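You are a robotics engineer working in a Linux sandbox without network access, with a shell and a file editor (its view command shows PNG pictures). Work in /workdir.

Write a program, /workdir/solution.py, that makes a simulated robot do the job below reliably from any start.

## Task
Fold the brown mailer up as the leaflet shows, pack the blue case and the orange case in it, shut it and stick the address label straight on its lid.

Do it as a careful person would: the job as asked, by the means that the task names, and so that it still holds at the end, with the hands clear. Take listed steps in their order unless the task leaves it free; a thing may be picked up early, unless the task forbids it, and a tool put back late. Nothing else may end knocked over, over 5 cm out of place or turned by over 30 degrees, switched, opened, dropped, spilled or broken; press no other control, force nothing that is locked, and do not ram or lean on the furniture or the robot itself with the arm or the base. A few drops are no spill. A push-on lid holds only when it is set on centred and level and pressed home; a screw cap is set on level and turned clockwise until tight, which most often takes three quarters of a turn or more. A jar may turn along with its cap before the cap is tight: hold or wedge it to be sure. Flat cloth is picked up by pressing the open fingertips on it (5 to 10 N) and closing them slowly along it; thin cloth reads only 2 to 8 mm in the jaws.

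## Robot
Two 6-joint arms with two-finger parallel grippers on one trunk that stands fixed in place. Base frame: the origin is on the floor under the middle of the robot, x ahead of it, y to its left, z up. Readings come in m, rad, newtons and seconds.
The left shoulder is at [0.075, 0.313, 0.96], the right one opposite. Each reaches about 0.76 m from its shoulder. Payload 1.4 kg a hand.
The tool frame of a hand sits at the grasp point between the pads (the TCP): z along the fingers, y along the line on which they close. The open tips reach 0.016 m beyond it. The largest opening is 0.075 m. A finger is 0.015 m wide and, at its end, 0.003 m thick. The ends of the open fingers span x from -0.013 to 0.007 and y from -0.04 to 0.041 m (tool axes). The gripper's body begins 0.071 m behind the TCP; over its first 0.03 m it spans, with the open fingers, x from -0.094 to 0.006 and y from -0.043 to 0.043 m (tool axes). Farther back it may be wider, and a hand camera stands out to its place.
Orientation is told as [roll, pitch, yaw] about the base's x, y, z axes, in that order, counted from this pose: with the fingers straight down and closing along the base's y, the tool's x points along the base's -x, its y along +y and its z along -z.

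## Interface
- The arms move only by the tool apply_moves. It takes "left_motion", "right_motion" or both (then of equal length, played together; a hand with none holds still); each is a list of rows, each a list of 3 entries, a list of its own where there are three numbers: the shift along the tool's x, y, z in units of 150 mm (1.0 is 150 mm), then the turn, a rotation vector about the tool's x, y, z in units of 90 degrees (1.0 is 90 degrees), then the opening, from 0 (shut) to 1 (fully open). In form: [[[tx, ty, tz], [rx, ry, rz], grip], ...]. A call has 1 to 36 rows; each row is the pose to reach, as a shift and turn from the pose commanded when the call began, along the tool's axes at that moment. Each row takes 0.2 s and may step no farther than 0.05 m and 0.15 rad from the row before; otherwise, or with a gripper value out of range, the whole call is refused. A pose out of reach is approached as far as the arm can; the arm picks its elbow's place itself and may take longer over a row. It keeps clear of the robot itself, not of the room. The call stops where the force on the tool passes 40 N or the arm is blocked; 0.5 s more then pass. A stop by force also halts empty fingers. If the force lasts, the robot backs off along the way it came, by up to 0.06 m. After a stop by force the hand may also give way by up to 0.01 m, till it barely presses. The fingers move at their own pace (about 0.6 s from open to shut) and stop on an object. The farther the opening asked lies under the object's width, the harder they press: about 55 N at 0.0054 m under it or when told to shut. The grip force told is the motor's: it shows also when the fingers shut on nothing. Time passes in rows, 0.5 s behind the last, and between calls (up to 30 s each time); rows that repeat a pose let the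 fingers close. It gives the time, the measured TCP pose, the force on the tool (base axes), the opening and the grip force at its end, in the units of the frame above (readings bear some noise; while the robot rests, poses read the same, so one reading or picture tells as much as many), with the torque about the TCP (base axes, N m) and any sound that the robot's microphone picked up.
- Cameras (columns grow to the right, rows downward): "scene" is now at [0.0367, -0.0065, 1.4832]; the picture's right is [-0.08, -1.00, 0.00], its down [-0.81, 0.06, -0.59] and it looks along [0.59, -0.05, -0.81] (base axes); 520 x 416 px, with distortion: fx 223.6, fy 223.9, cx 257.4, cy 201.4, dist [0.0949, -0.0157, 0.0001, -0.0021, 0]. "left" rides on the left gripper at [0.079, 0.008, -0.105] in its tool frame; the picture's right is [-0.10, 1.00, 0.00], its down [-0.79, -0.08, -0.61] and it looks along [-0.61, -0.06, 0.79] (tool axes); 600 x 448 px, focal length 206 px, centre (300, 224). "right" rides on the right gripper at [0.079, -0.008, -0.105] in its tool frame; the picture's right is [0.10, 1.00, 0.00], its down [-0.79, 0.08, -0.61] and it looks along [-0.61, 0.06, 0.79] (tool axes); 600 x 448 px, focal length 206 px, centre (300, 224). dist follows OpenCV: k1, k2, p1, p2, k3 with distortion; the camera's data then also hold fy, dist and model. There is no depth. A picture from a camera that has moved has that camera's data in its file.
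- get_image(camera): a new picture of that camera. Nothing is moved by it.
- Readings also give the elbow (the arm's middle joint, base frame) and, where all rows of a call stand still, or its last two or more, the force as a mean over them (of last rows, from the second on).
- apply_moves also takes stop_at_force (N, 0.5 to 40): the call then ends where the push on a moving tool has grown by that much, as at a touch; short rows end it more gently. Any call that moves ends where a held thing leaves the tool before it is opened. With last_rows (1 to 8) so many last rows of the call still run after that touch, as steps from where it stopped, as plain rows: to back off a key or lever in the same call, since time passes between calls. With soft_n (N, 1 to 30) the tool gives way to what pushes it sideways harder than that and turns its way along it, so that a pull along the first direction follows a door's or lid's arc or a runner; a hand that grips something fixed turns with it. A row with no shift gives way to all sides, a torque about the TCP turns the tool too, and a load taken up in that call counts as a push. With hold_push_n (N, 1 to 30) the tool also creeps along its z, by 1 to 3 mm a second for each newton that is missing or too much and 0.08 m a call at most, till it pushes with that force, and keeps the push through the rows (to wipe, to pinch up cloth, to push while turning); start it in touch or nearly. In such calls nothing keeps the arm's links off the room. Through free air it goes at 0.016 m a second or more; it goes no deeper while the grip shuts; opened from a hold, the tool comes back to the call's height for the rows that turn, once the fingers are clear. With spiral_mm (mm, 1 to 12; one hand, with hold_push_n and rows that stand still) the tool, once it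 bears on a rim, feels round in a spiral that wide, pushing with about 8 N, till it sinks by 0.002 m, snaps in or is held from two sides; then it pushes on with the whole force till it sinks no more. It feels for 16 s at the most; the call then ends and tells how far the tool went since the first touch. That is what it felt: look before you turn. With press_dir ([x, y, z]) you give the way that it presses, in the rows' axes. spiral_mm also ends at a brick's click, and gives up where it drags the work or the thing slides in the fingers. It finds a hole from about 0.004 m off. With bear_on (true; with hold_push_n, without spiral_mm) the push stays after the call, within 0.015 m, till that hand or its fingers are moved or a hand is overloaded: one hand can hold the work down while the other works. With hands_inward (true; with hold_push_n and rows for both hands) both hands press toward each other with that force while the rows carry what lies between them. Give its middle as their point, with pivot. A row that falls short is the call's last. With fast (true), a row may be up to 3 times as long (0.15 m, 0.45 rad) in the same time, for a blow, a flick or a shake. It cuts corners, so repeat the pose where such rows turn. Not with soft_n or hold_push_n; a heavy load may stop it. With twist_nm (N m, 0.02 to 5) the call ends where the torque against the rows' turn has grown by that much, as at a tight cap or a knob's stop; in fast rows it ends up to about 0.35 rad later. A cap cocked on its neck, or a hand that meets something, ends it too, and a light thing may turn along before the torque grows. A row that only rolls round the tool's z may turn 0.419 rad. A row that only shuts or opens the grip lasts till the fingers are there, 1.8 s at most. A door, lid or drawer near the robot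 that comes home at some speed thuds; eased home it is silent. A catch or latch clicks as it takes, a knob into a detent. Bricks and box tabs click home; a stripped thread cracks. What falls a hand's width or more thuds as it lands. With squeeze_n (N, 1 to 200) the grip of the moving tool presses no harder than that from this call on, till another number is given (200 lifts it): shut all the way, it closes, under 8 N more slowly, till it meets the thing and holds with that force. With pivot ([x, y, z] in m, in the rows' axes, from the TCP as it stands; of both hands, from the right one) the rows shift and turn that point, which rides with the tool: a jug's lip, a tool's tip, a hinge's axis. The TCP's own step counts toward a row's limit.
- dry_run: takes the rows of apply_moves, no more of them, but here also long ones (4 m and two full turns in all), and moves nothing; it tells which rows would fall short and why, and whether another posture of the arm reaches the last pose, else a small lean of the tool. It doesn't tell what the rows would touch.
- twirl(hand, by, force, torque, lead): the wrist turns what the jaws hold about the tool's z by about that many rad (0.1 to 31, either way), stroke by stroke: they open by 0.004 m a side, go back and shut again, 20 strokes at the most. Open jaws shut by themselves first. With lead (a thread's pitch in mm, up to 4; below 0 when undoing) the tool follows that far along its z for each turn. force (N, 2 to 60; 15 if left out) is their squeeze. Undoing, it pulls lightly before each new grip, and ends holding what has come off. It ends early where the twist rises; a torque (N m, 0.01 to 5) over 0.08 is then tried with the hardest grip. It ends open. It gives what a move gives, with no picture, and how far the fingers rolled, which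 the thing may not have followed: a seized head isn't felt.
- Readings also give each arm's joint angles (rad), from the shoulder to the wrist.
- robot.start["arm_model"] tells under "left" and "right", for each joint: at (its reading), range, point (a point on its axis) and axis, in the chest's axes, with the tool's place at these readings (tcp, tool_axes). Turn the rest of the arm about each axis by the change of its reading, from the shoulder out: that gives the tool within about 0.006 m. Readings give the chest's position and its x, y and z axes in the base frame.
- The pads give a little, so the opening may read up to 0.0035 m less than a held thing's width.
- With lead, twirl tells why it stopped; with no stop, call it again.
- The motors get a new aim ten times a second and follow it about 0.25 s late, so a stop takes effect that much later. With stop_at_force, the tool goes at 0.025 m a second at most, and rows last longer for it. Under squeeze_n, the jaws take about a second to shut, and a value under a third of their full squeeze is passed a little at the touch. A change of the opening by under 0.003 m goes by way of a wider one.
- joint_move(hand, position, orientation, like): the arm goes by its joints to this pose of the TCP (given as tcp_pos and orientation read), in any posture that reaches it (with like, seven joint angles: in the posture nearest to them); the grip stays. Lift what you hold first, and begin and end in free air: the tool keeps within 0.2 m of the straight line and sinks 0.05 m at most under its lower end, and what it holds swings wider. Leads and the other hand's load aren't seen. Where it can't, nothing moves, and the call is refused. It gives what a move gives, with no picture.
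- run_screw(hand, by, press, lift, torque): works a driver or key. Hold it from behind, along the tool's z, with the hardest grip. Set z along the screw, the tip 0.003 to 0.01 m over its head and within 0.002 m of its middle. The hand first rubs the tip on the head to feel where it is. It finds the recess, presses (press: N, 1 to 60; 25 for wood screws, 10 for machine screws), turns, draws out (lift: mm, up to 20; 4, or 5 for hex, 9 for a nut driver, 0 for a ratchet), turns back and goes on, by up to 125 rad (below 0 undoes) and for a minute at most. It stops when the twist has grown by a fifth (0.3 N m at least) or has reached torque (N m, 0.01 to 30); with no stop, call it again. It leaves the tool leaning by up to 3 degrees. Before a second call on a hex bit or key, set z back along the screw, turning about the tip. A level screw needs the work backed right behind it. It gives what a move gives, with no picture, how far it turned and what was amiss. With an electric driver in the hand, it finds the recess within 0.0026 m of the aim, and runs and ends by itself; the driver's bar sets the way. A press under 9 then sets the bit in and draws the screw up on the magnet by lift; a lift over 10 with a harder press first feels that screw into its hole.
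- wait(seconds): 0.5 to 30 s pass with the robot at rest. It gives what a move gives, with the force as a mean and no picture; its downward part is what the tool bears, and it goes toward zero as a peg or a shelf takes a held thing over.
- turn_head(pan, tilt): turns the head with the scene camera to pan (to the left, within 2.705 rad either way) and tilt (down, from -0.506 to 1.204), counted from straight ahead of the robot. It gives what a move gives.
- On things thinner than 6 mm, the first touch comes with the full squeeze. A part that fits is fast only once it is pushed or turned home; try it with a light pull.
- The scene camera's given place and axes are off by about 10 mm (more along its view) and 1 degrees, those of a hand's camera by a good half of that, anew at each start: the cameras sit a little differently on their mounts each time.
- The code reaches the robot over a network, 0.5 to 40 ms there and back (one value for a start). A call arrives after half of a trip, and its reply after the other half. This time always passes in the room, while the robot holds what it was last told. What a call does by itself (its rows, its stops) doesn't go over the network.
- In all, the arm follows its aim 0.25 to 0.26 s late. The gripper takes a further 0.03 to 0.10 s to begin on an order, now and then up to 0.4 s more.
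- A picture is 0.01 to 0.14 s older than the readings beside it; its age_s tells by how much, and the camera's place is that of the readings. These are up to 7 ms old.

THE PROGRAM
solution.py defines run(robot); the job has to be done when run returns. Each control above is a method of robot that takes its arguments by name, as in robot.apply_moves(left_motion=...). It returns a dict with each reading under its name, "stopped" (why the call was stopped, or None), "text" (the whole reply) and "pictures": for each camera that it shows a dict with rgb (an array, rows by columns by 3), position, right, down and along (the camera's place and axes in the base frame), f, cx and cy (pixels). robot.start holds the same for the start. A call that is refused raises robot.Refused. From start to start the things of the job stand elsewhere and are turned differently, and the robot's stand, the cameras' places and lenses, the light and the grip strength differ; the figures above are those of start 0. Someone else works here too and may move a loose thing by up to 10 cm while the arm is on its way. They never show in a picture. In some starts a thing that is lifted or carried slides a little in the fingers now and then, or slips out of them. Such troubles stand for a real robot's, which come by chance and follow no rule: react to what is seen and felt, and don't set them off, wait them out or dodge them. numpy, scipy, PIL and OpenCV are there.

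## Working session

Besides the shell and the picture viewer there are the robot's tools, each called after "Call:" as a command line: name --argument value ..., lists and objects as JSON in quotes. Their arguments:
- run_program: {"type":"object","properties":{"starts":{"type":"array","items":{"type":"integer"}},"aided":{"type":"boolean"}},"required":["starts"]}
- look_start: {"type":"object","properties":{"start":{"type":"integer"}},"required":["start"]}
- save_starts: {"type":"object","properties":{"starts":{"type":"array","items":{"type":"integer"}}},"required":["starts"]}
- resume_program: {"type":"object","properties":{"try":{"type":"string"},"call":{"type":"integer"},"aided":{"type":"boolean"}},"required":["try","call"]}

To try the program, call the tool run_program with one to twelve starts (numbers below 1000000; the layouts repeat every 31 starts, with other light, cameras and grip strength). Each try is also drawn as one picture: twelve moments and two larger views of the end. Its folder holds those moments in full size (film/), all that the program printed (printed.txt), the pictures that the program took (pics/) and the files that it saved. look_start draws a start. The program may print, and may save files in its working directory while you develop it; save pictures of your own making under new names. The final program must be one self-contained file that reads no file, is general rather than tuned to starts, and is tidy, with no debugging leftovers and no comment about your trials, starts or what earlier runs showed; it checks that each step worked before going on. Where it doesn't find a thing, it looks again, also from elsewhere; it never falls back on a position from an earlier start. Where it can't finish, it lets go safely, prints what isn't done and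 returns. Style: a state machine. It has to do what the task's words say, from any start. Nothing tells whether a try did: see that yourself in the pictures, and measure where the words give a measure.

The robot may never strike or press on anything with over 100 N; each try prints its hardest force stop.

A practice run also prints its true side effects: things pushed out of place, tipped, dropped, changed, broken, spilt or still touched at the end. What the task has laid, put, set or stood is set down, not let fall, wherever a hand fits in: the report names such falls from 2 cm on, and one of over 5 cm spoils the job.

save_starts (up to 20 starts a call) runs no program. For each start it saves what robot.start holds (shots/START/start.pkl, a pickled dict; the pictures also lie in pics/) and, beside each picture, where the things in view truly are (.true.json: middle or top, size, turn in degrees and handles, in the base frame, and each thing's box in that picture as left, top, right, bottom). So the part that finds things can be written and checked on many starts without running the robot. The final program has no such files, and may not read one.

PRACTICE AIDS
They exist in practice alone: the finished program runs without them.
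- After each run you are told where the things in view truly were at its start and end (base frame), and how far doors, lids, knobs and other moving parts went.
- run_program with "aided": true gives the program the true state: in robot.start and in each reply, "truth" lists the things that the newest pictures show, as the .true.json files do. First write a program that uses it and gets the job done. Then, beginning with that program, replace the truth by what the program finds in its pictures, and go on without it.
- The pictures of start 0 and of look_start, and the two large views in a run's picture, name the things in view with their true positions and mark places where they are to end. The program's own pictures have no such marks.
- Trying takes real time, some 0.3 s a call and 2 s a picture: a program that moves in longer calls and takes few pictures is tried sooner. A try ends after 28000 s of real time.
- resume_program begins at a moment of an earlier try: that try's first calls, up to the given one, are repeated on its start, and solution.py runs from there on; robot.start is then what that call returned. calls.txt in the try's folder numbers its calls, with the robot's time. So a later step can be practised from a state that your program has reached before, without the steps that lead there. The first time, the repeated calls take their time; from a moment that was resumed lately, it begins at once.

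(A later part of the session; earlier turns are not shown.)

Call:
run_program --starts '[34,35,56,38,40,43,45,46,47,49,51,52]' --aided true

```text
start 34: the program ran to its end; ended at 859 s after 464 calls; force stops 0; side effects: none; picture: runs/112_start34/film.png
truly, at the start (base frame, m): brown mailer middle [0.417, -0.071, 0.741], turned -56.0 degrees; blue case middle [0.37, 0.2, 0.748], turned -42.0 degrees; brown mailer inside top [0.421, -0.068, 0.743], turned -56.0 degrees; orange case middle [0.567, 0.16, 0.748], turned 106.0 degrees; address label middle [0.553, -0.394, 0.815], turned -61.0 degrees; brown mailer front wall middle [0.354, -0.113, 0.741], turned to 0.0 degrees (shut 90.0, open 0.0); brown mailer left front ear middle [0.298, -0.028, 0.741], turned to -0.0 degrees (shut 90.0, open 0.0); brown mailer right front ear middle [0.411, -0.197, 0.741], turned to -0.0 degrees (shut 90.0, open 0.0); brown mailer left outer wall middle [0.356, 0.022, 0.741], turned to -0.0 degrees (shut 90.0, open 0.0); brown mailer left inner wall middle [0.322, 0.072, 0.741], turned to -0.0 degrees (shut 90.0, open 0.0); brown mailer left wall top middle [0.338, 0.047, 0.741], turned to -0.0 degrees (shut 90.0, open 0.0); brown mailer right outer wall middle [0.479, -0.163, 0.741], turned to -0.0 degrees (shut 90.0, open 0.0); brown mailer right wall top middle [0.496, -0.189, 0.741], turned to -0.0 degrees (shut 90.0, open 0.0); brown mailer back wall middle [0.481, -0.028, 0.741], turned to -0.0 degrees (shut 90.0, open 0.0); brown mailer left back ear middle [0.424, 0.056, 0.741], turned to 0.0 degrees (shut 90.0, open 0.0); brown mailer right inner wall middle [0.513, -0.214, 0.741], turned to -0.0 degrees (shut 90.0, open 0.0)
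truly, at the end (base frame, m): brown mailer middle [0.488, 0.055, 0.741], turned -82.0 degrees; address label middle [0.493, 0.037, 0.796], turned -82.0 degrees; yellow lead middle [0.363, 0.412, 0.743]; yellow plug middle [0.34, 0.538, 0.747], turned 5.0 degrees; yellow plug middle [0.386, 0.538, 0.747], turned 1.0 degrees; green lead middle [0.447, 0.412, 0.743]; green plug middle [0.424, 0.538, 0.747], turned 177.0 degrees; green plug middle [0.47, 0.538, 0.747], turned 1.0 degrees; label feeder middle [0.595, -0.371, 0.777], turned -61.0 degrees; brown mailer left wall top middle [0.477, 0.134, 0.797], turned to 80.4 degrees (shut 90.0, open 0.0); brown mailer left front ear middle [0.445, 0.129, 0.77], turned to 89.8 degrees (shut 90.0, open 0.0); brown mailer left outer wall middle [0.476, 0.138, 0.769], turned to 89.6 degrees (shut 90.0, open 0.0); brown mailer left inner wall middle [0.477, 0.131, 0.771], turned to 98.8 degrees (shut 90.0, open 0.0)
truly, parts that move: brown mailer front wall turns from 90 (shut) to 0 (open) degrees: 0 at the start, -5.2 to 85.3 on the way, 81.4 at the end; brown mailer left front ear turns from 90 (shut) to 0 (open) degrees: -0 at the start, -1.5 to 154.1 on the way, 89.8 at the end; brown mailer right front ear turns from 90 (shut) to 0 (open) degrees: -0 at the start, -0 to 154.4 on the way, 89.8 at the end; brown mailer left outer wall turns from 90 (shut) to 0 (open) degrees: -0 at the start, -0 to 90.5 on the way, 89.6 at the end; brown mailer left inner wall turns from 90 (shut) to 0 (open) degrees: -0 at the start, -5.7 to 110.8 on the way, 98.8 at the end; brown mailer left wall top turns from 90 (shut) to 0 (open) degrees: -0 at the start, -4.8 to 91.3 on the way, 80.4 at the end; brown mailer right outer wall turns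 from 90 (shut) to 0 (open) degrees: -0 at the start, -2 to 91.6 on the way, 89.6 at the end; brown mailer right wall top turns from 90 (shut) to 0 (open) degrees: -0 at the start, -0.1 to 85.9 on the way, 79.5 at the end

start 35: the program ran to its end; ended at 938 s after 494 calls; force stops 0; side effects: none; picture: runs/112_start35/film.png
truly, at the start (base frame, m): brown mailer middle [0.353, 0.104, 0.741], turned -111.0 degrees; blue case middle [0.313, 0.351, 0.748], turned -69.0 degrees; brown mailer inside top [0.356, 0.102, 0.743], turned -111.0 degrees; orange case middle [0.542, 0.278, 0.748], turned -74.0 degrees; address label middle [0.406, -0.263, 0.815], turned -56.0 degrees; brown mailer right front ear middle [0.246, 0.036, 0.741], turned to -0.0 degrees (shut 90.0, open 0.0); brown mailer right wall top middle [0.302, -0.029, 0.741], turned to -0.0 degrees (shut 90.0, open 0.0); brown mailer right outer wall middle [0.313, 0.0, 0.741], turned to -0.0 degrees (shut 90.0, open 0.0); brown mailer right inner wall middle [0.291, -0.057, 0.741], turned to -0.0 degrees (shut 90.0, open 0.0); brown mailer right back ear middle [0.387, -0.018, 0.741], turned to 0.0 degrees (shut 90.0, open 0.0); brown mailer front wall middle [0.281, 0.131, 0.741], turned to 0.0 degrees (shut 90.0, open 0.0); brown mailer back wall middle [0.425, 0.076, 0.741], turned to -0.0 degrees (shut 90.0, open 0.0); brown mailer left front ear middle [0.318, 0.225, 0.741], turned to -0.0 degrees (shut 90.0, open 0.0); brown mailer right lid wing middle [0.462, -0.037, 0.741], turned to 0.0 degrees (shut 90.0, open 0.0); brown mailer left inner wall middle [0.414, 0.264, 0.741], turned to -0.0 degrees (shut 90.0, open 0.0); brown mailer left wall top middle [0.403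, 0.236, 0.741], turned to -0.0 degrees (shut 90.0, open 0.0)
truly, at the end (base frame, m): brown mailer middle [0.403, 0.162, 0.741], turned -65.0 degrees; blue case middle [0.39, 0.188, 0.751], turned -60.0 degrees; brown mailer inside top [0.406, 0.164, 0.743], turned -65.0 degrees; orange case middle [0.419, 0.137, 0.751], turned -62.0 degrees; address label middle [0.406, -0.263, 0.815], turned -56.0 degrees; brown mailer left lid wing middle [0.392, 0.241, 0.841], turned to 77.8 degrees (shut 90.0, open 0.0); brown mailer left wall top middle [0.369, 0.235, 0.797], turned to 80.6 degrees (shut 90.0, open 0.0); brown mailer tuck flap middle [0.414, 0.167, 0.897], turned to 68.2 degrees (shut 90.0, open 0.0); yellow lead middle [0.313, 0.562, 0.743]; brown mailer left outer wall middle [0.368, 0.238, 0.769], turned to 89.5 degrees (shut 90.0, open 0.0); brown mailer left back ear middle [0.395, 0.247, 0.768], turned to 89.4 degrees (shut 90.0, open 0.0); brown mailer left inner wall middle [0.371, 0.231, 0.771], turned to 98.5 degrees (shut 90.0, open 0.0); brown mailer left front ear middle [0.34, 0.221, 0.77], turned to 89.8 degrees (shut 90.0, open 0.0); green lead middle [0.397, 0.562, 0.743]; brown mailer lid middle [0.442, 0.18, 0.844], turned to 8.8 degrees (shut 90.0, open 0.0); label feeder middle [0.446, -0.237, 0.777], turned -56.0 degrees
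truly, parts that move: brown mailer right front ear turns from 90 (shut) to 0 (open) degrees: -0 at the start, -0 to 157.2 on the way, 89.8 at the end; brown mailer right wall top turns from 90 (shut) to 0 (open) degrees: -0 at the start, -0 to 86.2 on the way, 80.4 at the end; brown mailer right outer wall turns from 90 (shut) to 0 (open) degrees: -0 at the start, -1.6 to 91.2 on the way, 89.5 at the end; brown mailer right inner wall turns from 90 (shut) to 0 (open) degrees: -0 at the start, -0 to 111.2 on the way, 98.7 at the end; brown mailer right back ear turns from 90 (shut) to 0 (open) degrees: 0 at the start, -4.8 to 156.1 on the way, 89.4 at the end; brown mailer front wall turns from 90 (shut) to 0 (open) degrees: 0 at the start, -3.2 to 87.5 on the way, 81.7 at the end; brown mailer back wall turns from 90 (shut) to 0 (open) degrees: -0 at the start, -0 to 139.8 on the way, 89.6 at the end; brown mailer left front ear turns from 90 (shut) to 0 (open) degrees: -0 at the start, -0.9 to 158.6 on the way, 89.8 at the end
Stopped, as the mailer doesn't look as it should. Not done: lid, label.

start 56: the program ran to its end; ended at 940 s after 514 calls; force stops 0; side effects: none; picture: runs/112_start56/film.png
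truly, at the start (base frame, m): brown mailer middle [0.373, 0.093, 0.741], turned -112.0 degrees; blue case middle [0.389, 0.398, 0.748], turned -147.0 degrees; brown mailer inside top [0.376, 0.091, 0.743], turned -112.0 degrees; orange case middle [0.494, 0.328, 0.748], turned 147.0 degrees; address label middle [0.347, -0.169, 0.815], turned -100.0 degrees; brown mailer right front ear middle [0.264, 0.028, 0.741], turned to -0.0 degrees (shut 90.0, open 0.0); brown mailer right wall top middle [0.319, -0.038, 0.741], turned to -0.0 degrees (shut 90.0, open 0.0); brown mailer right outer wall middle [0.331, -0.01, 0.741], turned to -0.0 degrees (shut 90.0, open 0.0); brown mailer right inner wall middle [0.308, -0.066, 0.741], turned to -0.0 degrees (shut 90.0, open 0.0); brown mailer left front ear middle [0.341, 0.215, 0.741], turned to -0.0 degrees (shut 90.0, open 0.0); brown mailer front wall middle [0.302, 0.122, 0.741], turned to 0.0 degrees (shut 90.0, open 0.0); brown mailer right back ear middle [0.404, -0.029, 0.741], turned to 0.0 degrees (shut 90.0, open 0.0); brown mailer left wall top middle [0.426, 0.224, 0.741], turned to -0.0 degrees (shut 90.0, open 0.0); brown mailer left outer wall middle [0.415, 0.196, 0.741], turned to -0.0 degrees (shut 90.0, open 0.0); brown mailer left inner wall middle [0.438, 0.252, 0.741], turned to -0.0 degrees (shut 90.0, open 0.0); label feeder middle [0.394, -0.178, 0.777], turned -100.0 degrees
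truly, at the end (base frame, m): brown mailer middle [0.473, 0.058, 0.741], turned -83.0 degrees; address label middle [0.477, 0.041, 0.796], turned -82.0 degrees; yellow lead middle [0.313, 0.612, 0.743]; green lead middle [0.397, 0.612, 0.743]; green knurled adaptor middle [0.46, -0.575, 0.767], turned -90.0 degrees; label feeder middle [0.394, -0.178, 0.777], turned -100.0 degrees; brown mailer left wall top middle [0.463, 0.138, 0.797], turned to 85.3 degrees (shut 90.0, open 0.0); brown mailer left front ear middle [0.431, 0.133, 0.77], turned to 89.8 degrees (shut 90.0, open 0.0); brown mailer left outer wall middle [0.462, 0.141, 0.769], turned to 89.5 degrees (shut 90.0, open 0.0); brown mailer left inner wall middle [0.463, 0.134, 0.77], turned to 93.9 degrees (shut 90.0, open 0.0); yellow knurled adaptor middle [0.58, -0.575, 0.767], turned -90.0 degrees; yellow plug middle [0.336, 0.738, 0.747], turned 1.0 degrees; fittings board middle [0.55, -0.605, 0.748], turned -90.0 degrees; green plug middle [0.374, 0.738, 0.747], turned 177.0 degrees; green plug middle [0.42, 0.738, 0.747], turned 1.0 degrees; brown mailer lid middle [0.473, 0.058, 0.794], turned to 91.4 degrees (shut 90.0, open 0.0)
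truly, parts that move: brown mailer right front ear turns from 90 (shut) to 0 (open) degrees: -0 at the start, -0 to 158.5 on the way, 89.4 at the end; brown mailer right wall top turns from 90 (shut) to 0 (open) degrees: -0 at the start, -0 to 87.1 on the way, 78.6 at the end; brown mailer right outer wall turns from 90 (shut) to 0 (open) degrees: -0 at the start, -1.6 to 91.2 on the way, 89.6 at the end; brown mailer right inner wall turns from 90 (shut) to 0 (open) degrees: -0 at the start, -0 to 110.3 on the way, 100.5 at the end; brown mailer left front ear turns from 90 (shut) to 0 (open) degrees: -0 at the start, -0.9 to 157.8 on the way, 89.8 at the end; brown mailer front wall turns from 90 (shut) to 0 (open) degrees: 0 at the start, -4 to 87.4 on the way, 82 at the end; brown mailer right back ear turns from 90 (shut) to 0 (open) degrees: 0 at the start, -5.3 to 152.8 on the way, 89.4 at the end; brown mailer left wall top turns from 90 (shut) to 0 (open) degrees: -0 at the start, -1.9 to 92 on the way, 85.3 at the end

start 38: the program ran to its end; ended at 780 s after 423 calls; force stops 0; side effects: none; picture: runs/112_start38/film.png
truly, at the start (base frame, m): brown mailer middle [0.357, 0.062, 0.741], turned -103.0 degrees; blue case middle [0.523, 0.387, 0.748], turned 136.0 degrees; brown mailer inside top [0.361, 0.061, 0.743], turned -103.0 degrees; orange case middle [0.364, 0.343, 0.748], turned -129.0 degrees; address label middle [0.464, -0.254, 0.815], turned -99.0 degrees; brown mailer right front ear middle [0.26, -0.02, 0.741], turned to -0.0 degrees (shut 90.0, open 0.0); brown mailer right outer wall middle [0.332, -0.046, 0.741], turned to -0.0 degrees (shut 90.0, open 0.0); brown mailer right wall top middle [0.324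, -0.076, 0.741], turned to -0.0 degrees (shut 90.0, open 0.0); brown mailer right inner wall middle [0.318, -0.105, 0.741], turned to -0.0 degrees (shut 90.0, open 0.0); brown mailer front wall middle [0.282, 0.079, 0.741], turned to 0.0 degrees (shut 90.0, open 0.0); brown mailer right back ear middle [0.407, -0.054, 0.741], turned to 0.0 degrees (shut 90.0, open 0.0); brown mailer left front ear middle [0.307, 0.178, 0.741], turned to -0.0 degrees (shut 90.0, open 0.0); brown mailer left wall top middle [0.39, 0.2, 0.741], turned to -0.0 degrees (shut 90.0, open 0.0); brown mailer left inner wall middle [0.397, 0.229, 0.741], turned to -0.0 degrees (shut 90.0, open 0.0); brown mailer left outer wall middle [0.383, 0.17, 0.741], turned to -0.0 degrees (shut 90.0, open 0.0); brown mailer back wall middle [0.432, 0.044, 0.741], turned to -0.0 degrees (shut 90.0, open 0.0)
truly, at the end (base frame, m): brown mailer middle [0.468, 0.062, 0.741], turned -80.0 degrees; address label middle [0.474, 0.043, 0.796], turned -80.0 degrees; yellow lead middle [0.313, 0.562, 0.743]; green lead middle [0.397, 0.562, 0.743]; label feeder middle [0.511, -0.261, 0.777], turned -99.0 degrees; green knurled adaptor middle [0.46, -0.625, 0.767], turned -90.0 degrees; yellow plug middle [0.29, 0.688, 0.747], turned 5.0 degrees; yellow plug middle [0.336, 0.688, 0.747], turned 1.0 degrees; green plug middle [0.374, 0.688, 0.747], turned 177.0 degrees; brown mailer left wall top middle [0.454, 0.142, 0.797], turned to 80.5 degrees (shut 90.0, open 0.0); brown mailer left front ear middle [0.423, 0.136, 0.77], turned to 89.8 degrees (shut 90.0, open 0.0); green plug middle [0.42, 0.688, 0.747], turned 1.0 degrees; brown mailer left outer wall middle [0.454, 0.145, 0.769], turned to 89.6 degrees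 (shut 90.0, open 0.0); brown mailer left inner wall middle [0.455, 0.138, 0.771], turned to 98.6 degrees (shut 90.0, open 0.0); fittings board middle [0.55, -0.655, 0.748], turned -90.0 degrees; brown mailer lid middle [0.468, 0.063, 0.794], turned to 91.4 degrees (shut 90.0, open 0.0)
truly, parts that move: brown mailer right front ear turns from 90 (shut) to 0 (open) degrees: -0 at the start, -0 to 156.5 on the way, 89.8 at the end; brown mailer right outer wall turns from 90 (shut) to 0 (open) degrees: -0 at the start, -1.8 to 91.4 on the way, 89.6 at the end; brown mailer right wall top turns from 90 (shut) to 0 (open) degrees: -0 at the start, -0 to 86.1 on the way, 79.1 at the end; brown mailer right inner wall turns from 90 (shut) to 0 (open) degrees: -0 at the start, -0 to 107.7 on the way, 100 at the end; brown mailer front wall turns from 90 (shut) to 0 (open) degrees: 0 at the start, -5.1 to 87.2 on the way, 81.4 at the end; brown mailer right back ear turns from 90 (shut) to 0 (open) degrees: 0 at the start, -4.8 to 156.2 on the way, 89.4 at the end; brown mailer left front ear turns from 90 (shut) to 0 (open) degrees: -0 at the start, -1.2 to 155.3 on the way, 89.8 at the end; brown mailer left wall top turns from 90 (shut) to 0 (open) degrees: -0 at the start, -3.3 to 91.3 on the way, 80.5 at the end

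start 40: the program ran to its end; ended at 835 s after 463 calls; force stops 0; side effects: none; picture: runs/112_start40/film.png
truly, at the start (base frame, m): brown mailer middle [0.457, 0.099, 0.741], turned 145.0 degrees; blue case middle [0.371, 0.362, 0.748], turned 110.0 degrees; brown mailer inside top [0.455, 0.095, 0.743], turned 145.0 degrees; orange case middle [0.615, 0.362, 0.748], turned -58.0 degrees; address label middle [0.435, -0.241, 0.815], turned -66.0 degrees; brown mailer right lid wing middle [0.294, 0.026, 0.741], turned to 0.0 degrees (shut 90.0, open 0.0); brown mailer tuck flap middle [0.328, -0.085, 0.741], turned to -0.0 degrees (shut 90.0, open 0.0); brown mailer lid middle [0.37, -0.026, 0.741], turned to -0.0 degrees (shut 90.0, open 0.0); brown mailer right back ear middle [0.331, 0.095, 0.741], turned to 0.0 degrees (shut 90.0, open 0.0); brown mailer back wall middle [0.413, 0.035, 0.741], turned to -0.0 degrees (shut 90.0, open 0.0); brown mailer right inner wall middle [0.317, 0.197, 0.741], turned to -0.0 degrees (shut 90.0, open 0.0); brown mailer left lid wing middle [0.445, -0.079, 0.741], turned to 0.0 degrees (shut 90.0, open 0.0); brown mailer right wall top middle [0.341, 0.18, 0.741], turned to -0.0 degrees (shut 90.0, open 0.0); brown mailer right outer wall middle [0.366, 0.162, 0.741], turned to -0.0 degrees (shut 90.0, open 0.0); brown mailer right front ear middle [0.418, 0.219, 0.741], turned to -0.0 degrees (shut 90.0, open 0.0); brown mailer left back ear middle [0.497, -0.021, 0.741], turned to 0.0 degrees (shut 90.0, open 0.0)
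truly, at the end (base frame, m): brown mailer middle [0.473, 0.093, 0.741], turned -85.0 degrees; address label middle [0.477, 0.075, 0.796], turned -86.0 degrees; yellow lead middle [0.313, 0.562, 0.743]; green lead middle [0.397, 0.562, 0.743]; label feeder middle [0.479, -0.222, 0.777], turned -66.0 degrees; green knurled adaptor middle [0.46, -0.625, 0.767], turned -90.0 degrees; brown mailer left wall top middle [0.467, 0.173, 0.797], turned to 80.5 degrees (shut 90.0, open 0.0); yellow plug middle [0.29, 0.688, 0.747], turned 5.0 degrees; brown mailer left front ear middle [0.435, 0.17, 0.77], turned to 89.8 degrees (shut 90.0, open 0.0); yellow plug middle [0.336, 0.688, 0.747], turned 1.0 degrees; green plug middle [0.374, 0.688, 0.747], turned 178.0 degrees; brown mailer left outer wall middle [0.467, 0.176, 0.769], turned to 89.6 degrees (shut 90.0, open 0.0); brown mailer left inner wall middle [0.467, 0.169, 0.771], turned to 98.6 degrees (shut 90.0, open 0.0); green plug middle [0.42, 0.688, 0.747], turned 1.0 degrees; fittings board middle [0.55, -0.655, 0.748], turned -90.0 degrees; brown mailer front wall middle [0.42, 0.089, 0.768], turned to 81.5 degrees (shut 90.0, open 0.0)
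truly, parts that move: brown mailer right lid wing turns from 90 (shut) to 0 (open) degrees: 0 at the start, -0.1 to 161.2 on the way, 93.6 at the end; brown mailer tuck flap turns from 90 (shut) to 0 (open) degrees: -0 at the start, -0 to 117 on the way, 87.9 at the end; brown mailer lid turns from 90 (shut) to 0 (open) degrees: -0 at the start, -2 to 97.7 on the way, 91.4 at the end; brown mailer right back ear turns from 90 (shut) to 0 (open) degrees: 0 at the start, -4.6 to 159.8 on the way, 89.4 at the end; brown mailer back wall turns from 90 (shut) to 0 (open) degrees: -0 at the start, -0 to 139.7 on the way, 91.4 at the end; brown mailer right inner wall turns from 90 (shut) to 0 (open) degrees: -0 at the start, -0 to 110.8 on the way, 99.6 at the end; brown mailer left lid wing turns from 90 (shut) to 0 (open) degrees: 0 at the start, 0 to 171.9 on the way, 99.5 at the end; brown mailer right wall top turns from 90 (shut) to 0 (open) degrees: -0 at the start, -0 to 87.2 on the way, 79.5 at the end

start 43: the program ran to its end; ended at 811 s after 431 calls; force stops 0; side effects: none; picture: runs/112_start43/film.png
truly, at the start (base frame, m): brown mailer middle [0.38, 0.001, 0.741], turned -118.0 degrees; blue case middle [0.309, 0.281, 0.748], turned 117.0 degrees; brown mailer inside top [0.383, -0.001, 0.743], turned -118.0 degrees; orange case middle [0.427, 0.333, 0.748], turned 79.0 degrees; address label middle [0.48, -0.281, 0.815], turned -79.0 degrees; brown mailer left front ear middle [0.36, 0.126, 0.741], turned to -0.0 degrees (shut 90.0, open 0.0); brown mailer left inner wall middle [0.46, 0.153, 0.741], turned to -0.0 degrees (shut 90.0, open 0.0); brown mailer left wall top middle [0.446, 0.126, 0.741], turned to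 -0.0 degrees (shut 90.0, open 0.0); brown mailer left outer wall middle [0.431, 0.099, 0.741], turned to -0.0 degrees (shut 90.0, open 0.0); green knurled adaptor middle [0.46, -0.675, 0.767], turned -90.0 degrees; brown mailer front wall middle [0.312, 0.037, 0.741], turned to 0.0 degrees (shut 90.0, open 0.0); label feeder middle [0.528, -0.272, 0.777], turned -79.0 degrees; brown mailer left back ear middle [0.494, 0.055, 0.741], turned to 0.0 degrees (shut 90.0, open 0.0); yellow knurled adaptor middle [0.58, -0.675, 0.767], turned -90.0 degrees; brown mailer back wall middle [0.448, -0.035, 0.741], turned to -0.0 degrees (shut 90.0, open 0.0); brown mailer right front ear middle [0.265, -0.053, 0.741], turned to -0.0 degrees (shut 90.0, open 0.0)
truly, at the end (base frame, m): brown mailer middle [0.478, 0.061, 0.741], turned -84.0 degrees; address label middle [0.484, 0.043, 0.796], turned -85.0 degrees; yellow lead middle [0.313, 0.512, 0.743]; green lead middle [0.397, 0.512, 0.743]; yellow plug middle [0.29, 0.638, 0.747], turned 5.0 degrees; yellow plug middle [0.336, 0.638, 0.747], turned 1.0 degrees; green plug middle [0.374, 0.638, 0.747], turned 178.0 degrees; label feeder middle [0.528, -0.272, 0.777], turned -79.0 degrees; green plug middle [0.42, 0.638, 0.747], turned 1.0 degrees; green knurled adaptor middle [0.46, -0.675, 0.767], turned -90.0 degrees; brown mailer left wall top middle [0.47, 0.14, 0.797], turned to 83.2 degrees (shut 90.0, open 0.0); brown mailer left front ear middle [0.438, 0.137, 0.77], turned to 89.8 degrees (shut 90.0, open 0.0); brown mailer left outer wall middle [0.47, 0.144, 0.769], turned to 89.5 degrees (shut 90.0, open 0.0); brown mailer left inner wall middle [0.47, 0.137, 0.771], turned to 96.0 degrees (shut 90.0, open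 0.0); yellow knurled adaptor middle [0.58, -0.675, 0.767], turned -90.0 degrees
truly, parts that move: brown mailer left front ear turns from 90 (shut) to 0 (open) degrees: -0 at the start, -0.9 to 153.1 on the way, 89.8 at the end; brown mailer left inner wall turns from 90 (shut) to 0 (open) degrees: -0 at the start, -2 to 110 on the way, 96 at the end; brown mailer left wall top turns from 90 (shut) to 0 (open) degrees: -0 at the start, -1.7 to 91.4 on the way, 83.2 at the end; brown mailer left outer wall turns from 90 (shut) to 0 (open) degrees: -0 at the start, -0 to 90.5 on the way, 89.5 at the end; brown mailer front wall turns from 90 (shut) to 0 (open) degrees: 0 at the start, -3.2 to 86.7 on the way, 81.7 at the end; brown mailer left back ear turns from 90 (shut) to 0 (open) degrees: 0 at the start, -5.2 to 154.9 on the way, 89.4 at the end; brown mailer back wall turns from 90 (shut) to 0 (open) degrees: -0 at the start, -0 to 139.7 on the way, 91.4 at the end; brown mailer right front ear turns from 90 (shut) to 0 (open) degrees: -0 at the start, -0 to 155.5 on the way, 89.7 at the end

start 45: the program ran to its end; ended at 932 s after 501 calls; force stops 2, the hardest at 40 N; side effects: none; picture: runs/112_start45/film.png
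truly, at the start (base frame, m): brown mailer middle [0.494, 0.058, 0.741], turned 151.0 degrees; blue case middle [0.64, 0.26, 0.748], turned -171.0 degrees; brown mailer inside top [0.492, 0.054, 0.743], turned 151.0 degrees; orange case middle [0.487, 0.303, 0.748], turned 31.0 degrees; address label middle [0.488, -0.35, 0.815], turned -90.0 degrees; yellow plug middle [0.34, 0.588, 0.747], turned 5.0 degrees; brown mailer right lid wing middle [0.34, -0.032, 0.741], turned to 0.0 degrees (shut 90.0, open 0.0); yellow plug middle [0.386, 0.588, 0.747], turned 1.0 degrees; brown mailer tuck flap middle [0.386, -0.139, 0.741], turned to -0.0 degrees (shut 90.0, open 0.0); brown mailer lid middle [0.421, -0.076, 0.741], turned to -0.0 degrees (shut 90.0, open 0.0); yellow lead middle [0.363, 0.462, 0.743]; green plug middle [0.424, 0.588, 0.747], turned 177.0 degrees; brown mailer right back ear middle [0.369, 0.04, 0.741], turned to 0.0 degrees (shut 90.0, open 0.0); brown mailer back wall middle [0.457, -0.01, 0.741], turned to -0.0 degrees (shut 90.0, open 0.0); green plug middle [0.47, 0.588, 0.747], turned 1.0 degrees; green lead middle [0.447, 0.462, 0.743]
truly, at the end (base frame, m): brown mailer middle [0.49, 0.061, 0.741], turned -83.0 degrees; address label middle [0.494, 0.04, 0.796], turned -83.0 degrees; yellow lead middle [0.363, 0.462, 0.743]; green lead middle [0.447, 0.462, 0.743]; yellow plug middle [0.34, 0.588, 0.747], turned 5.0 degrees; yellow plug middle [0.386, 0.588, 0.747], turned 1.0 degrees; green plug middle [0.424, 0.588, 0.747], turned 177.0 degrees; label feeder middle [0.536, -0.35, 0.777], turned -90.0 degrees; brown mailer left wall top middle [0.48, 0.141, 0.797], turned to 83.0 degrees (shut 90.0, open 0.0); brown mailer left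 front ear middle [0.448, 0.136, 0.77], turned to 89.8 degrees (shut 90.0, open 0.0); brown mailer left outer wall middle [0.479, 0.144, 0.769], turned to 89.5 degrees (shut 90.0, open 0.0); brown mailer left inner wall middle [0.48, 0.137, 0.771], turned to 96.2 degrees (shut 90.0, open 0.0); green knurled adaptor middle [0.51, -0.725, 0.767], turned -90.0 degrees
truly, parts that move: brown mailer right lid wing turns from 90 (shut) to 0 (open) degrees: 0 at the start, -0.1 to 172 on the way, 100 at the end; brown mailer tuck flap turns from 90 (shut) to 0 (open) degrees: -0 at the start, -0 to 116.9 on the way, 87.9 at the end; brown mailer lid turns from 90 (shut) to 0 (open) degrees: -0 at the start, -3.2 to 91.4 on the way, 91.4 at the end; brown mailer right back ear turns from 90 (shut) to 0 (open) degrees: 0 at the start, -5 to 155.6 on the way, 89.4 at the end; brown mailer back wall turns from 90 (shut) to 0 (open) degrees: -0 at the start, -0 to 139.9 on the way, 91.4 at the end; brown mailer left lid wing turns from 90 (shut) to 0 (open) degrees: 0 at the start, 0 to 172 on the way, 99.8 at the end; brown mailer right inner wall turns from 90 (shut) to 0 (open) degrees: -0 at the start, -0 to 111.4 on the way, 103.6 at the end; brown mailer right front ear turns from 90 (shut) to 0 (open) degrees: -0 at the start, -0 to 154.6 on the way, 89.4 at the end

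start 46: the program ran to its end; ended at 937 s after 500 calls; force stops 0; side effects: pp label is still touched; picture: runs/112_start46/film.png
truly, at the start (base frame, m): brown mailer middle [0.453, 0.031, 0.741], turned -75.0 degrees; blue case middle [0.419, 0.302, 0.748], turned 51.0 degrees; brown mailer inside top [0.456, 0.032, 0.743], turned -75.0 degrees; orange case middle [0.526, 0.36, 0.748], turned 132.0 degrees; address label middle [0.565, -0.222, 0.815], turned -101.0 degrees; brown mailer front wall middle [0.378, 0.011, 0.741], turned to 0.0 degrees (shut 90.0, open 0.0); brown mailer right front ear middle [0.405, -0.086, 0.741], turned to -0.0 degrees (shut 90.0, open 0.0); yellow lead middle [0.413, 0.562, 0.743]; brown mailer left front ear middle [0.354, 0.11, 0.741], turned to -0.0 degrees (shut 90.0, open 0.0); brown mailer right outer wall middle [0.481, -0.076, 0.741], turned to -0.0 degrees (shut 90.0, open 0.0); yellow plug middle [0.39, 0.688, 0.747], turned 5.0 degrees; brown mailer right wall top middle [0.489, -0.106, 0.741], turned to -0.0 degrees (shut 90.0, open 0.0); brown mailer right inner wall middle [0.496, -0.135, 0.741], turned to -0.0 degrees (shut 90.0, open 0.0); brown mailer left outer wall middle [0.424, 0.138, 0.741], turned to -0.0 degrees (shut 90.0, open 0.0); yellow plug middle [0.436, 0.688, 0.747], turned 1.0 degrees; green lead middle [0.497, 0.562, 0.743]
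truly, at the end (base frame, m): blue case middle [0.473, 0.035, 0.751], turned 99.0 degrees; brown mailer inside top [0.463, 0.066, 0.743], turned -79.0 degrees; orange case middle [0.455, 0.095, 0.751], turned 101.0 degrees; address label middle [0.304, -0.381, 0.964], turned -179.0 degrees; yellow lead middle [0.413, 0.562, 0.743]; green lead middle [0.497, 0.562, 0.743]; brown mailer left wall top middle [0.444, 0.144, 0.797], turned to 83.0 degrees (shut 90.0, open 0.0); yellow plug middle [0.39, 0.688, 0.747], turned 5.0 degrees; brown mailer left inner wall middle [0.444, 0.14, 0.771], turned to 96.2 degrees (shut 90.0, open 0.0); green plug middle [0.474, 0.688, 0.747], turned 178.0 degrees; green knurled adaptor middle [0.56, -0.625, 0.767], turned -90.0 degrees; brown mailer tuck flap middle [0.413, 0.056, 0.832], turned to 79.8 degrees (shut 90.0, open 0.0); label feeder middle [0.612, -0.232, 0.777], turned -101.0 degrees; brown mailer lid middle [0.468, 0.067, 0.823], turned to 55.9 degrees (shut 90.0, open 0.0)
truly, parts that move: brown mailer front wall turns from 90 (shut) to 0 (open) degrees: 0 at the start, -5 to 85.9 on the way, 81.9 at the end; brown mailer right front ear turns from 90 (shut) to 0 (open) degrees: -0 at the start, -0 to 154.3 on the way, 89.7 at the end; brown mailer left front ear turns from 90 (shut) to 0 (open) degrees: -0 at the start, -1.4 to 151.6 on the way, 89.9 at the end; brown mailer right outer wall turns from 90 (shut) to 0 (open) degrees: -0 at the start, -2 to 91 on the way, 89.5 at the end; brown mailer right wall top turns from 90 (shut) to 0 (open) degrees: -0 at the start, -0 to 87.9 on the way, 81.1 at the end; brown mailer right inner wall turns from 90 (shut) to 0 (open) degrees: -0 at the start, -0 to 109.1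 on the way, 98 at the end; brown mailer left outer wall turns from 90 (shut) to 0 (open) degrees: -0 at the start, -0 to 90.5 on the way, 89.5 at the end; brown mailer left inner wall turns from 90 (shut) to 0 (open) degrees: -0 at the start, -6 to 111.5 on the way, 96.2 at the end
Stopped, as the mailer doesn't look as it should. Not done: label.

start 47: the program ran to its end; ended at 820 s after 462 calls; force stops 0; side effects: none; picture: runs/112_start47/film.png
truly, at the start (base frame, m): brown mailer middle [0.496, -0.005, 0.741], turned 27.0 degrees; blue case middle [0.428, 0.292, 0.748], turned 93.0 degrees; brown mailer inside top [0.494, -0.001, 0.743], turned 27.0 degrees; orange case middle [0.69, 0.323, 0.748], turned -52.0 degrees; address label middle [0.675, -0.228, 0.815], turned -57.0 degrees; brown mailer tuck flap middle [0.394, 0.195, 0.741], turned to -0.0 degrees (shut 90.0, open 0.0); brown mailer left inner wall middle [0.343, -0.083, 0.741], turned to -0.0 degrees (shut 90.0, open 0.0); brown mailer left wall top middle [0.37, -0.069, 0.741], turned to -0.0 degrees (shut 90.0, open 0.0); brown mailer left lid wing middle [0.345, 0.089, 0.741], turned to 0.0 degrees (shut 90.0, open 0.0); brown mailer lid middle [0.427, 0.131, 0.741], turned to -0.0 degrees (shut 90.0, open 0.0); brown mailer left outer wall middle [0.397, -0.055, 0.741], turned to -0.0 degrees (shut 90.0, open 0.0); brown mailer left back ear middle [0.372, 0.016, 0.741], turned to 0.0 degrees (shut 90.0, open 0.0); brown mailer right lid wing middle [0.508, 0.173, 0.741], turned to 0.0 degrees (shut 90.0, open 0.0); brown mailer back wall middle [0.461, 0.064, 0.741], turned to -0.0 degrees (shut 90.0, open 0.0); brown mailer left front ear middle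 [0.44, -0.118, 0.741], turned to -0.0 degrees (shut 90.0, open 0.0); brown mailer right back ear middle [0.552, 0.109, 0.741], turned to 0.0 degrees (shut 90.0, open 0.0)
truly, at the end (base frame, m): brown mailer middle [0.47, 0.086, 0.741], turned -82.0 degrees; address label middle [0.475, 0.065, 0.796], turned -82.0 degrees; yellow lead middle [0.413, 0.512, 0.743]; green lead middle [0.497, 0.512, 0.743]; yellow plug middle [0.39, 0.638, 0.747], turned 5.0 degrees; yellow plug middle [0.436, 0.638, 0.747], turned 1.0 degrees; brown mailer left wall top middle [0.459, 0.165, 0.797], turned to 83.7 degrees (shut 90.0, open 0.0); brown mailer left front ear middle [0.427, 0.161, 0.77], turned to 89.8 degrees (shut 90.0, open 0.0); brown mailer left outer wall middle [0.458, 0.169, 0.769], turned to 89.5 degrees (shut 90.0, open 0.0); brown mailer left inner wall middle [0.459, 0.162, 0.771], turned to 95.5 degrees (shut 90.0, open 0.0); green knurled adaptor middle [0.56, -0.675, 0.767], turned -90.0 degrees; brown mailer lid middle [0.471, 0.086, 0.794], turned to 91.4 degrees (shut 90.0, open 0.0); brown mailer front wall middle [0.417, 0.078, 0.768], turned to 81.8 degrees (shut 90.0, open 0.0); brown mailer tuck flap middle [0.424, 0.079, 0.768], turned to 87.9 degrees (shut 90.0, open 0.0)
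truly, parts that move: brown mailer tuck flap turns from 90 (shut) to 0 (open) degrees: -0 at the start, -0 to 116.9 on the way, 87.9 at the end; brown mailer left inner wall turns from 90 (shut) to 0 (open) degrees: -0 at the start, -1.7 to 108.3 on the way, 95.5 at the end; brown mailer left wall top turns from 90 (shut) to 0 (open) degrees: -0 at the start, -1.5 to 93 on the way, 83.7 at the end; brown mailer left lid wing turns from 90 (shut) to 0 (open) degrees: 0 at the start, -0.1 to 170.9 on the way, 99 at the end; brown mailer lid turns from 90 (shut) to 0 (open) degrees: -0 at the start, -2.5 to 96.4 on the way, 91.4 at the end; brown mailer left outer wall turns from 90 (shut) to 0 (open) degrees: -0 at the start, -0 to 90.5 on the way, 89.5 at the end; brown mailer left back ear turns from 90 (shut) to 0 (open) degrees: 0 at the start, -5.1 to 153.3 on the way, 89.4 at the end; brown mailer right lid wing turns from 90 (shut) to 0 (open) degrees: 0 at the start, 0 to 172 on the way, 100.1 at the end

start 49: the program ran to its end; ended at 791 s after 434 calls; force stops 0; side effects: none; picture: runs/112_start49/film.png
truly, at the start (base frame, m): brown mailer middle [0.469, 0.081, 0.741], turned -121.0 degrees; blue case middle [0.454, 0.359, 0.748], turned 55.0 degrees; brown mailer inside top [0.472, 0.079, 0.743], turned -121.0 degrees; orange case middle [0.565, 0.391, 0.748], turned 101.0 degrees; address label middle [0.62, -0.189, 0.815], turned -80.0 degrees; brown mailer right front ear middle [0.352, 0.033, 0.741], turned to -0.0 degrees (shut 90.0, open 0.0); brown mailer right inner wall middle [0.38, -0.066, 0.741], turned to -0.0 degrees (shut 90.0, open 0.0); brown mailer right wall top middle [0.396, -0.041, 0.741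], turned to -0.0 degrees (shut 90.0, open 0.0); brown mailer right outer wall middle [0.412, -0.014, 0.741], turned to -0.0 degrees (shut 90.0, open 0.0); brown mailer left front ear middle [0.456, 0.207, 0.741], turned to -0.0 degrees (shut 90.0, open 0.0); brown mailer front wall middle [0.403, 0.121, 0.741], turned to 0.0 degrees (shut 90.0, open 0.0); brown mailer right back ear middle [0.481, -0.045, 0.741], turned to 0.0 degrees (shut 90.0, open 0.0); brown mailer left outer wall middle [0.526, 0.176, 0.741], turned to -0.0 degrees (shut 90.0, open 0.0); brown mailer left wall top middle [0.541, 0.203, 0.741], turned to -0.0 degrees (shut 90.0, open 0.0); brown mailer back wall middle [0.535, 0.042, 0.741], turned to -0.0 degrees (shut 90.0, open 0.0); brown mailer left inner wall middle [0.557, 0.229, 0.741], turned to -0.0 degrees (shut 90.0, open 0.0)
truly, at the end (base frame, m): brown mailer middle [0.466, 0.067, 0.741], turned -83.0 degrees; address label middle [0.47, 0.048, 0.796], turned -83.0 degrees; yellow lead middle [0.363, 0.612, 0.743]; green lead middle [0.447, 0.612, 0.743]; green knurled adaptor middle [0.51, -0.575, 0.767], turned -90.0 degrees; brown mailer left wall top middle [0.456, 0.147, 0.797], turned to 80.1 degrees (shut 90.0, open 0.0); brown mailer left front ear middle [0.424, 0.143, 0.77], turned to 89.8 degrees (shut 90.0, open 0.0); brown mailer left outer wall middle [0.456, 0.15, 0.769], turned to 89.6 degrees (shut 90.0, open 0.0); brown mailer left inner wall middle [0.457, 0.143, 0.771], turned to 99.1 degrees (shut 90.0, open 0.0); yellow plug middle [0.34, 0.738, 0.747], turned 5.0 degrees; yellow plug middle [0.386, 0.738, 0.747], turned 1.0 degrees; green plug middle [0.424, 0.738, 0.747], turned 177.0 degrees; yellow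 knurled adaptor middle [0.63, -0.575, 0.767], turned -90.0 degrees; fittings board middle [0.6, -0.605, 0.748], turned -90.0 degrees; brown mailer lid middle [0.467, 0.068, 0.794], turned to 91.4 degrees (shut 90.0, open 0.0); brown mailer front wall middle [0.413, 0.061, 0.768], turned to 81.4 degrees (shut 90.0, open 0.0)
truly, parts that move: brown mailer right front ear turns from 90 (shut) to 0 (open) degrees: -0 at the start, -0 to 159.4 on the way, 89.8 at the end; brown mailer right inner wall turns from 90 (shut) to 0 (open) degrees: -0 at the start, -0 to 106.2 on the way, 98.8 at the end; brown mailer right wall top turns from 90 (shut) to 0 (open) degrees: -0 at the start, -0.1 to 85.5 on the way, 80.3 at the end; brown mailer right outer wall turns from 90 (shut) to 0 (open) degrees: -0 at the start, -1.6 to 91.2 on the way, 89.6 at the end; brown mailer left front ear turns from 90 (shut) to 0 (open) degrees: -0 at the start, -0.9 to 150.5 on the way, 89.8 at the end; brown mailer front wall turns from 90 (shut) to 0 (open) degrees: 0 at the start, -3.5 to 86.9 on the way, 81.4 at the end; brown mailer right back ear turns from 90 (shut) to 0 (open) degrees: 0 at the start, -4.8 to 150.5 on the way, 89.4 at the end; brown mailer left outer wall turns from 90 (shut) to 0 (open) degrees: -0 at the start, -0 to 90.5 on the way, 89.6 at the end

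start 51: the program ran to its end; ended at 1319 s after 645 calls; force stops 0; side effects: none; picture: runs/112_start51/film.png
truly, at the start (base frame, m): brown mailer middle [0.43, 0.042, 0.741], turned -112.0 degrees; blue case middle [0.373, 0.339, 0.748], turned 12.0 degrees; brown mailer inside top [0.434, 0.041, 0.743], turned -112.0 degrees; orange case middle [0.303, 0.249, 0.748], turned -85.0 degrees; address label middle [0.476, -0.232, 0.815], turned -100.0 degrees; brown mailer right front ear middle [0.322, -0.023, 0.741], turned to -0.0 degrees (shut 90.0, open 0.0); brown mailer right wall top middle [0.377, -0.089, 0.741], turned to -0.0 degrees (shut 90.0, open 0.0); brown mailer right outer wall middle [0.388, -0.06, 0.741], turned to -0.0 degrees (shut 90.0, open 0.0); brown mailer right inner wall middle [0.365, -0.117, 0.741], turned to -0.0 degrees (shut 90.0, open 0.0); brown mailer front wall middle [0.359, 0.071, 0.741], turned to 0.0 degrees (shut 90.0, open 0.0); brown mailer left front ear middle [0.399, 0.165, 0.741], turned to -0.0 degrees (shut 90.0, open 0.0); brown mailer left inner wall middle [0.496, 0.201, 0.741], turned to -0.0 degrees (shut 90.0, open 0.0); brown mailer left wall top middle [0.484, 0.174, 0.741], turned to -0.0 degrees (shut 90.0, open 0.0); brown mailer left outer wall middle [0.473, 0.145, 0.741], turned to -0.0 degrees (shut 90.0, open 0.0); brown mailer right back ear middle [0.462, -0.08, 0.741], turned to 0.0 degrees (shut 90.0, open 0.0); brown mailer back wall middle [0.502, 0.013, 0.741], turned to -0.0 degrees (shut 90.0, open 0.0)
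truly, at the end (base frame, m): brown mailer middle [0.473, 0.055, 0.741], turned -81.0 degrees; blue case middle [0.477, 0.026, 0.751], turned -83.0 degrees; brown mailer inside top [0.477, 0.055, 0.743], turned -81.0 degrees; orange case middle [0.468, 0.085, 0.751], turned -83.0 degrees; address label middle [0.476, -0.232, 0.815], turned -100.0 degrees; yellow lead middle [0.313, 0.562, 0.743]; green lead middle [0.397, 0.562, 0.743]; green knurled adaptor middle [0.46, -0.625, 0.767], turned -90.0 degrees; label feeder middle [0.523, -0.24, 0.777], turned -100.0 degrees; yellow plug middle [0.29, 0.688, 0.747], turned 5.0 degrees; yellow plug middle [0.336, 0.688, 0.747], turned 1.0 degrees; green plug middle [0.374, 0.688, 0.747], turned 178.0 degrees; brown mailer left wall top middle [0.461, 0.134, 0.797], turned to 82.3 degrees (shut 90.0, open 0.0); brown mailer left lid wing middle [0.461, 0.123, 0.808], turned to 96.7 degrees (shut 90.0, open 0.0); green plug middle [0.42, 0.688, 0.747], turned 1.0 degrees; brown mailer left front ear middle [0.43, 0.129, 0.77], turned to 89.9 degrees (shut 90.0, open 0.0)
truly, parts that move: brown mailer right front ear turns from 90 (shut) to 0 (open) degrees: -0 at the start, -0 to 159.1 on the way, 89.7 at the end; brown mailer right wall top turns from 90 (shut) to 0 (open) degrees: -0 at the start, -0 to 86.5 on the way, 80.4 at the end; brown mailer right outer wall turns from 90 (shut) to 0 (open) degrees: -0 at the start, -1.6 to 91.2 on the way, 89.6 at the end; brown mailer right inner wall turns from 90 (shut) to 0 (open) degrees: -0 at the start, -0 to 111.6 on the way, 98.8 at the end; brown mailer front wall turns from 90 (shut) to 0 (open) degrees: 0 at the start, -3.8 to 86.2 on the way, 81.9 at the end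; brown mailer left front ear turns from 90 (shut) to 0 (open) degrees: -0 at the start, -0.9 to 154.9 on the way, 89.9 at the end; brown mailer left inner wall turns from 90 (shut) to 0 (open) degrees: -0 at the start, -3 to 108.7 on the way, 96.8 at the end; brown mailer left wall top turns from 90 (shut) to 0 (open) degrees: -0 at the start, -2.1 to 93.9 on the way, 82.3 at the end
Stopped, as the right hand missed the tuck flap. Not done: lid, label.

start 52: the program ran to its end; ended at 814 s after 440 calls; force stops 0; side effects: none; picture: runs/112_start52/film.png
truly, at the start (base frame, m): brown mailer middle [0.296, 0.063, 0.741], turned -84.0 degrees; blue case middle [0.373, 0.293, 0.748], turned -24.0 degrees; brown mailer inside top [0.3, 0.063, 0.743], turned -84.0 degrees; orange case middle [0.518, 0.368, 0.748], turned -72.0 degrees; address label middle [0.515, -0.276, 0.815], turned -85.0 degrees; brown mailer right outer wall middle [0.308, -0.048, 0.741], turned to -0.0 degrees (shut 90.0, open 0.0); brown mailer right wall top middle [0.311, -0.078, 0.741], turned to -0.0 degrees (shut 90.0, open 0.0); brown mailer right front ear middle [0.232, -0.046, 0.741], turned to -0.0 degrees (shut 90.0, open 0.0); brown mailer right inner wall middle [0.314, -0.108, 0.741], turned to -0.0 degrees (shut 90.0, open 0.0); brown mailer left inner wall middle [0.279, 0.234, 0.741], turned to -0.0 degrees (shut 90.0, open 0.0); brown mailer left wall top middle [0.282, 0.204, 0.741], turned to -0.0 degrees (shut 90.0, open 0.0); brown mailer left back ear middle [0.361, 0.172, 0.741], turned to 0.0 degrees (shut 90.0, open 0.0); brown mailer left outer wall middle [0.285, 0.173, 0.741], turned to -0.0 degrees (shut 90.0, open 0.0);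 brown mailer right back ear middle [0.382, -0.03, 0.741], turned to 0.0 degrees (shut 90.0, open 0.0); brown mailer left lid wing middle [0.439, 0.17, 0.741], turned to 0.0 degrees (shut 90.0, open 0.0); brown mailer front wall middle [0.22, 0.055, 0.741], turned to 0.0 degrees (shut 90.0, open 0.0)
truly, at the end (base frame, m): brown mailer middle [0.478, 0.059, 0.741], turned -83.0 degrees; address label middle [0.48, 0.04, 0.796], turned -83.0 degrees; yellow lead middle [0.263, 0.512, 0.743]; green lead middle [0.347, 0.512, 0.743]; yellow plug middle [0.286, 0.638, 0.747], turned 1.0 degrees; green plug middle [0.324, 0.638, 0.747], turned 177.0 degrees; yellow plug middle [0.24, 0.638, 0.747], turned 5.0 degrees; green plug middle [0.37, 0.638, 0.747], turned 1.0 degrees; green knurled adaptor middle [0.41, -0.675, 0.767], turned -90.0 degrees; label feeder middle [0.563, -0.272, 0.777], turned -85.0 degrees; brown mailer left wall top middle [0.468, 0.138, 0.797], turned to 81.1 degrees (shut 90.0, open 0.0); brown mailer left front ear middle [0.436, 0.134, 0.77], turned to 89.8 degrees (shut 90.0, open 0.0); brown mailer left outer wall middle [0.468, 0.141, 0.769], turned to 89.6 degrees (shut 90.0, open 0.0); brown mailer left inner wall middle [0.468, 0.134, 0.771], turned to 98.1 degrees (shut 90.0, open 0.0); yellow knurled adaptor middle [0.53, -0.675, 0.767], turned -90.0 degrees; fittings board middle [0.5, -0.705, 0.748], turned -90.0 degrees
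truly, parts that move: brown mailer right outer wall turns from 90 (shut) to 0 (open) degrees: -0 at the start, -1.6 to 91.3 on the way, 89.6 at the end; brown mailer right wall top turns from 90 (shut) to 0 (open) degrees: -0 at the start, -0 to 85.5 on the way, 79.6 at the end; brown mailer right front ear turns from 90 (shut) to 0 (open) degrees: -0 at the start, -1.2 to 156.2 on the way, 89.8 at the end; brown mailer right inner wall turns from 90 (shut) to 0 (open) degrees: -0 at the start, -0 to 109.3 on the way, 99.5 at the end; brown mailer left inner wall turns from 90 (shut) to 0 (open) degrees: -0 at the start, -3.2 to 109.5 on the way, 98.1 at the end; brown mailer left wall top turns from 90 (shut) to 0 (open) degrees: -0 at the start, -2.3 to 92.1 on the way, 81.1 at the end; brown mailer left back ear turns from 90 (shut) to 0 (open) degrees: 0 at the start, -5.2 to 154.5 on the way, 89.4 at the end; brown mailer left outer wall turns from 90 (shut) to 0 (open) degrees: -0 at the start, -0 to 90.5 on the way, 89.6 at the end
```

```bash
cd /workdir; ./trb 112
```

```text
== 34:  859 DONE back 91 flap 88 front 81 lbe 89 lfe 90 li 99 lo 90 lt 80 lw 91 lid 91 rbe 89 rfe 90 ri 100 ro 90 rt 80 rw 100  label [17.9 -1.8 55. ] turn -1.000 tilt 3 [0.794, 0.798]
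 147 Slippedwhat the left hand held has slipped out [clear_cases, move_case, 
== 35:  937 GAVE UP  937 DONE back 90 flap 68 front 82 lbe 89 lfe 90 li 98 lo 90 lt 81 lw 78 lid 9 rbe 89 rfe 90 ri 99 ro 90 rt 80 rw 97  
 740 the right hand missed the tuck flap [open_lid, hold_flap
 780 the right hand missed the tuck flap [open_lid, hold_flap
 937 "the mailer doesnt look as it should" [check_lid, measure
 937 "the mailer doesnt look as it should" [review_box, measure
 937 "the mailer doesnt look as it should" [review_box, measure
 937 "the mailer doesnt look as it should" [review_box, measure
 937 "the mailer doesnt look as it should" [review_box, measure
== 38:  780 DONE back 91 flap 88 front 81 lbe 89 lfe 90 li 99 lo 90 lt 80 lw 100 lid 91 rbe 89 rfe 90 ri 100 ro 90 rt 79 rw 95  label [19.8  2.6 55. ] turn 0.000 tilt 3 [0.794, 0.798]
== 40:  835 DONE back 91 flap 88 front 82 lbe 89 lfe 90 li 99 lo 90 lt 80 lw 100 lid 91 rbe 89 rfe 90 ri 100 ro 90 rt 80 rw 94  label [18.3  2.4 55. ] turn -1.000 tilt 3 [0.794, 0.798]
== 43:  811 DONE back 91 flap 88 front 82 lbe 89 lfe 90 li 96 lo 90 lt 83 lw 100 lid 91 rbe 89 rfe 90 ri 100 ro 90 rt 79 rw 100  label [18.5  4.1 55. ] turn -1.000 tilt 3 [0.794, 0.798]
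== 45:  932 DONE back 91 flap 88 front 82 lbe 89 lfe 90 li 96 lo 90 lt 83 lw 100 lid 91 rbe 89 rfe 89 ri 104 ro 90 rt 75 rw 100  label [21.3  1.4 55. ] turn 0.000 tilt 3 [0.794, 0.798]
 535 "the tab of the right side didnt click home" [seat_side
== 46:  937 GAVE UP  937 DONE back 90 flap 80 front 82 lbe 89 lfe 90 li 96 lo 90 lt 83 lw 98 lid 56 rbe 89 rfe 90 ri 98 ro 90 rt 81 rw 93  
 816 the right hand missed the tuck flap [open_lid, hold_flap
 860 "the mailer doesnt look as it should" [stick_label, sight_label, measure
 882 "the mailer doesnt look as it should" [stick_label, sight_label, measure
 903 "the mailer doesnt look as it should" [stick_label, sight_label, measure
 925 "the mailer doesnt look as it should" [stick_label, sight_label, measure
== 47:  820 DONE back 91 flap 88 front 82 lbe 89 lfe 90 li 96 lo 90 lt 84 lw 99 lid 91 rbe 89 rfe 90 ri 98 ro 90 rt 81 rw 100  label [21.5  2.  55. ] turn 0.000 tilt 3 [0.794, 0.798]
== 49:  791 DONE back 91 flap 88 front 81 lbe 89 lfe 90 li 99 lo 90 lt 80 lw 99 lid 91 rbe 89 rfe 90 ri 99 ro 90 rt 80 rw 100  label [19.3  1.7 55. ] turn 0.000 tilt 3 [0.794, 0.798]
== 51: 1319 GAVE UP 1319 DONE back 91 flap 80 front 82 lbe 89 lfe 90 li 97 lo 90 lt 82 lw 97 lid 54 rbe 89 rfe 90 ri 99 ro 90 rt 80 rw 92  
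 788 the right hand missed the tuck flap [open_lid, hold_flap
1010 the right hand missed the tuck flap [open_lid, hold_flap
1053 the right hand missed the tuck flap [open_lid, hold_flap
1305 the right hand missed the tuck flap [open_lid, hold_flap
== 52:  814 DONE back 91 flap 88 front 82 lbe 89 lfe 90 li 98 lo 90 lt 81 lw 100 lid 91 rbe 89 rfe 90 ri 100 ro 90 rt 80 rw 100  label [19.1 -0.3 55. ] turn 0.000 tilt 3 [0.794, 0.798]
 506 Slippedwhat the left hand held has slipped out [pack, pack_case, go, 
== 56:  940 DONE back 91 flap 88 front 82 lbe 89 lfe 90 li 94 lo 90 lt 85 lw 100 lid 91 rbe 89 rfe 89 ri 100 ro 90 rt 79 rw 96  label [17.4  1.9 55. ] turn 1.000 tilt 3 [0.794, 0.798]
 400 "the fingertip didnt get under the left side" [lift_side
 575 "the tab of the right side didnt click home" [seat_side
```

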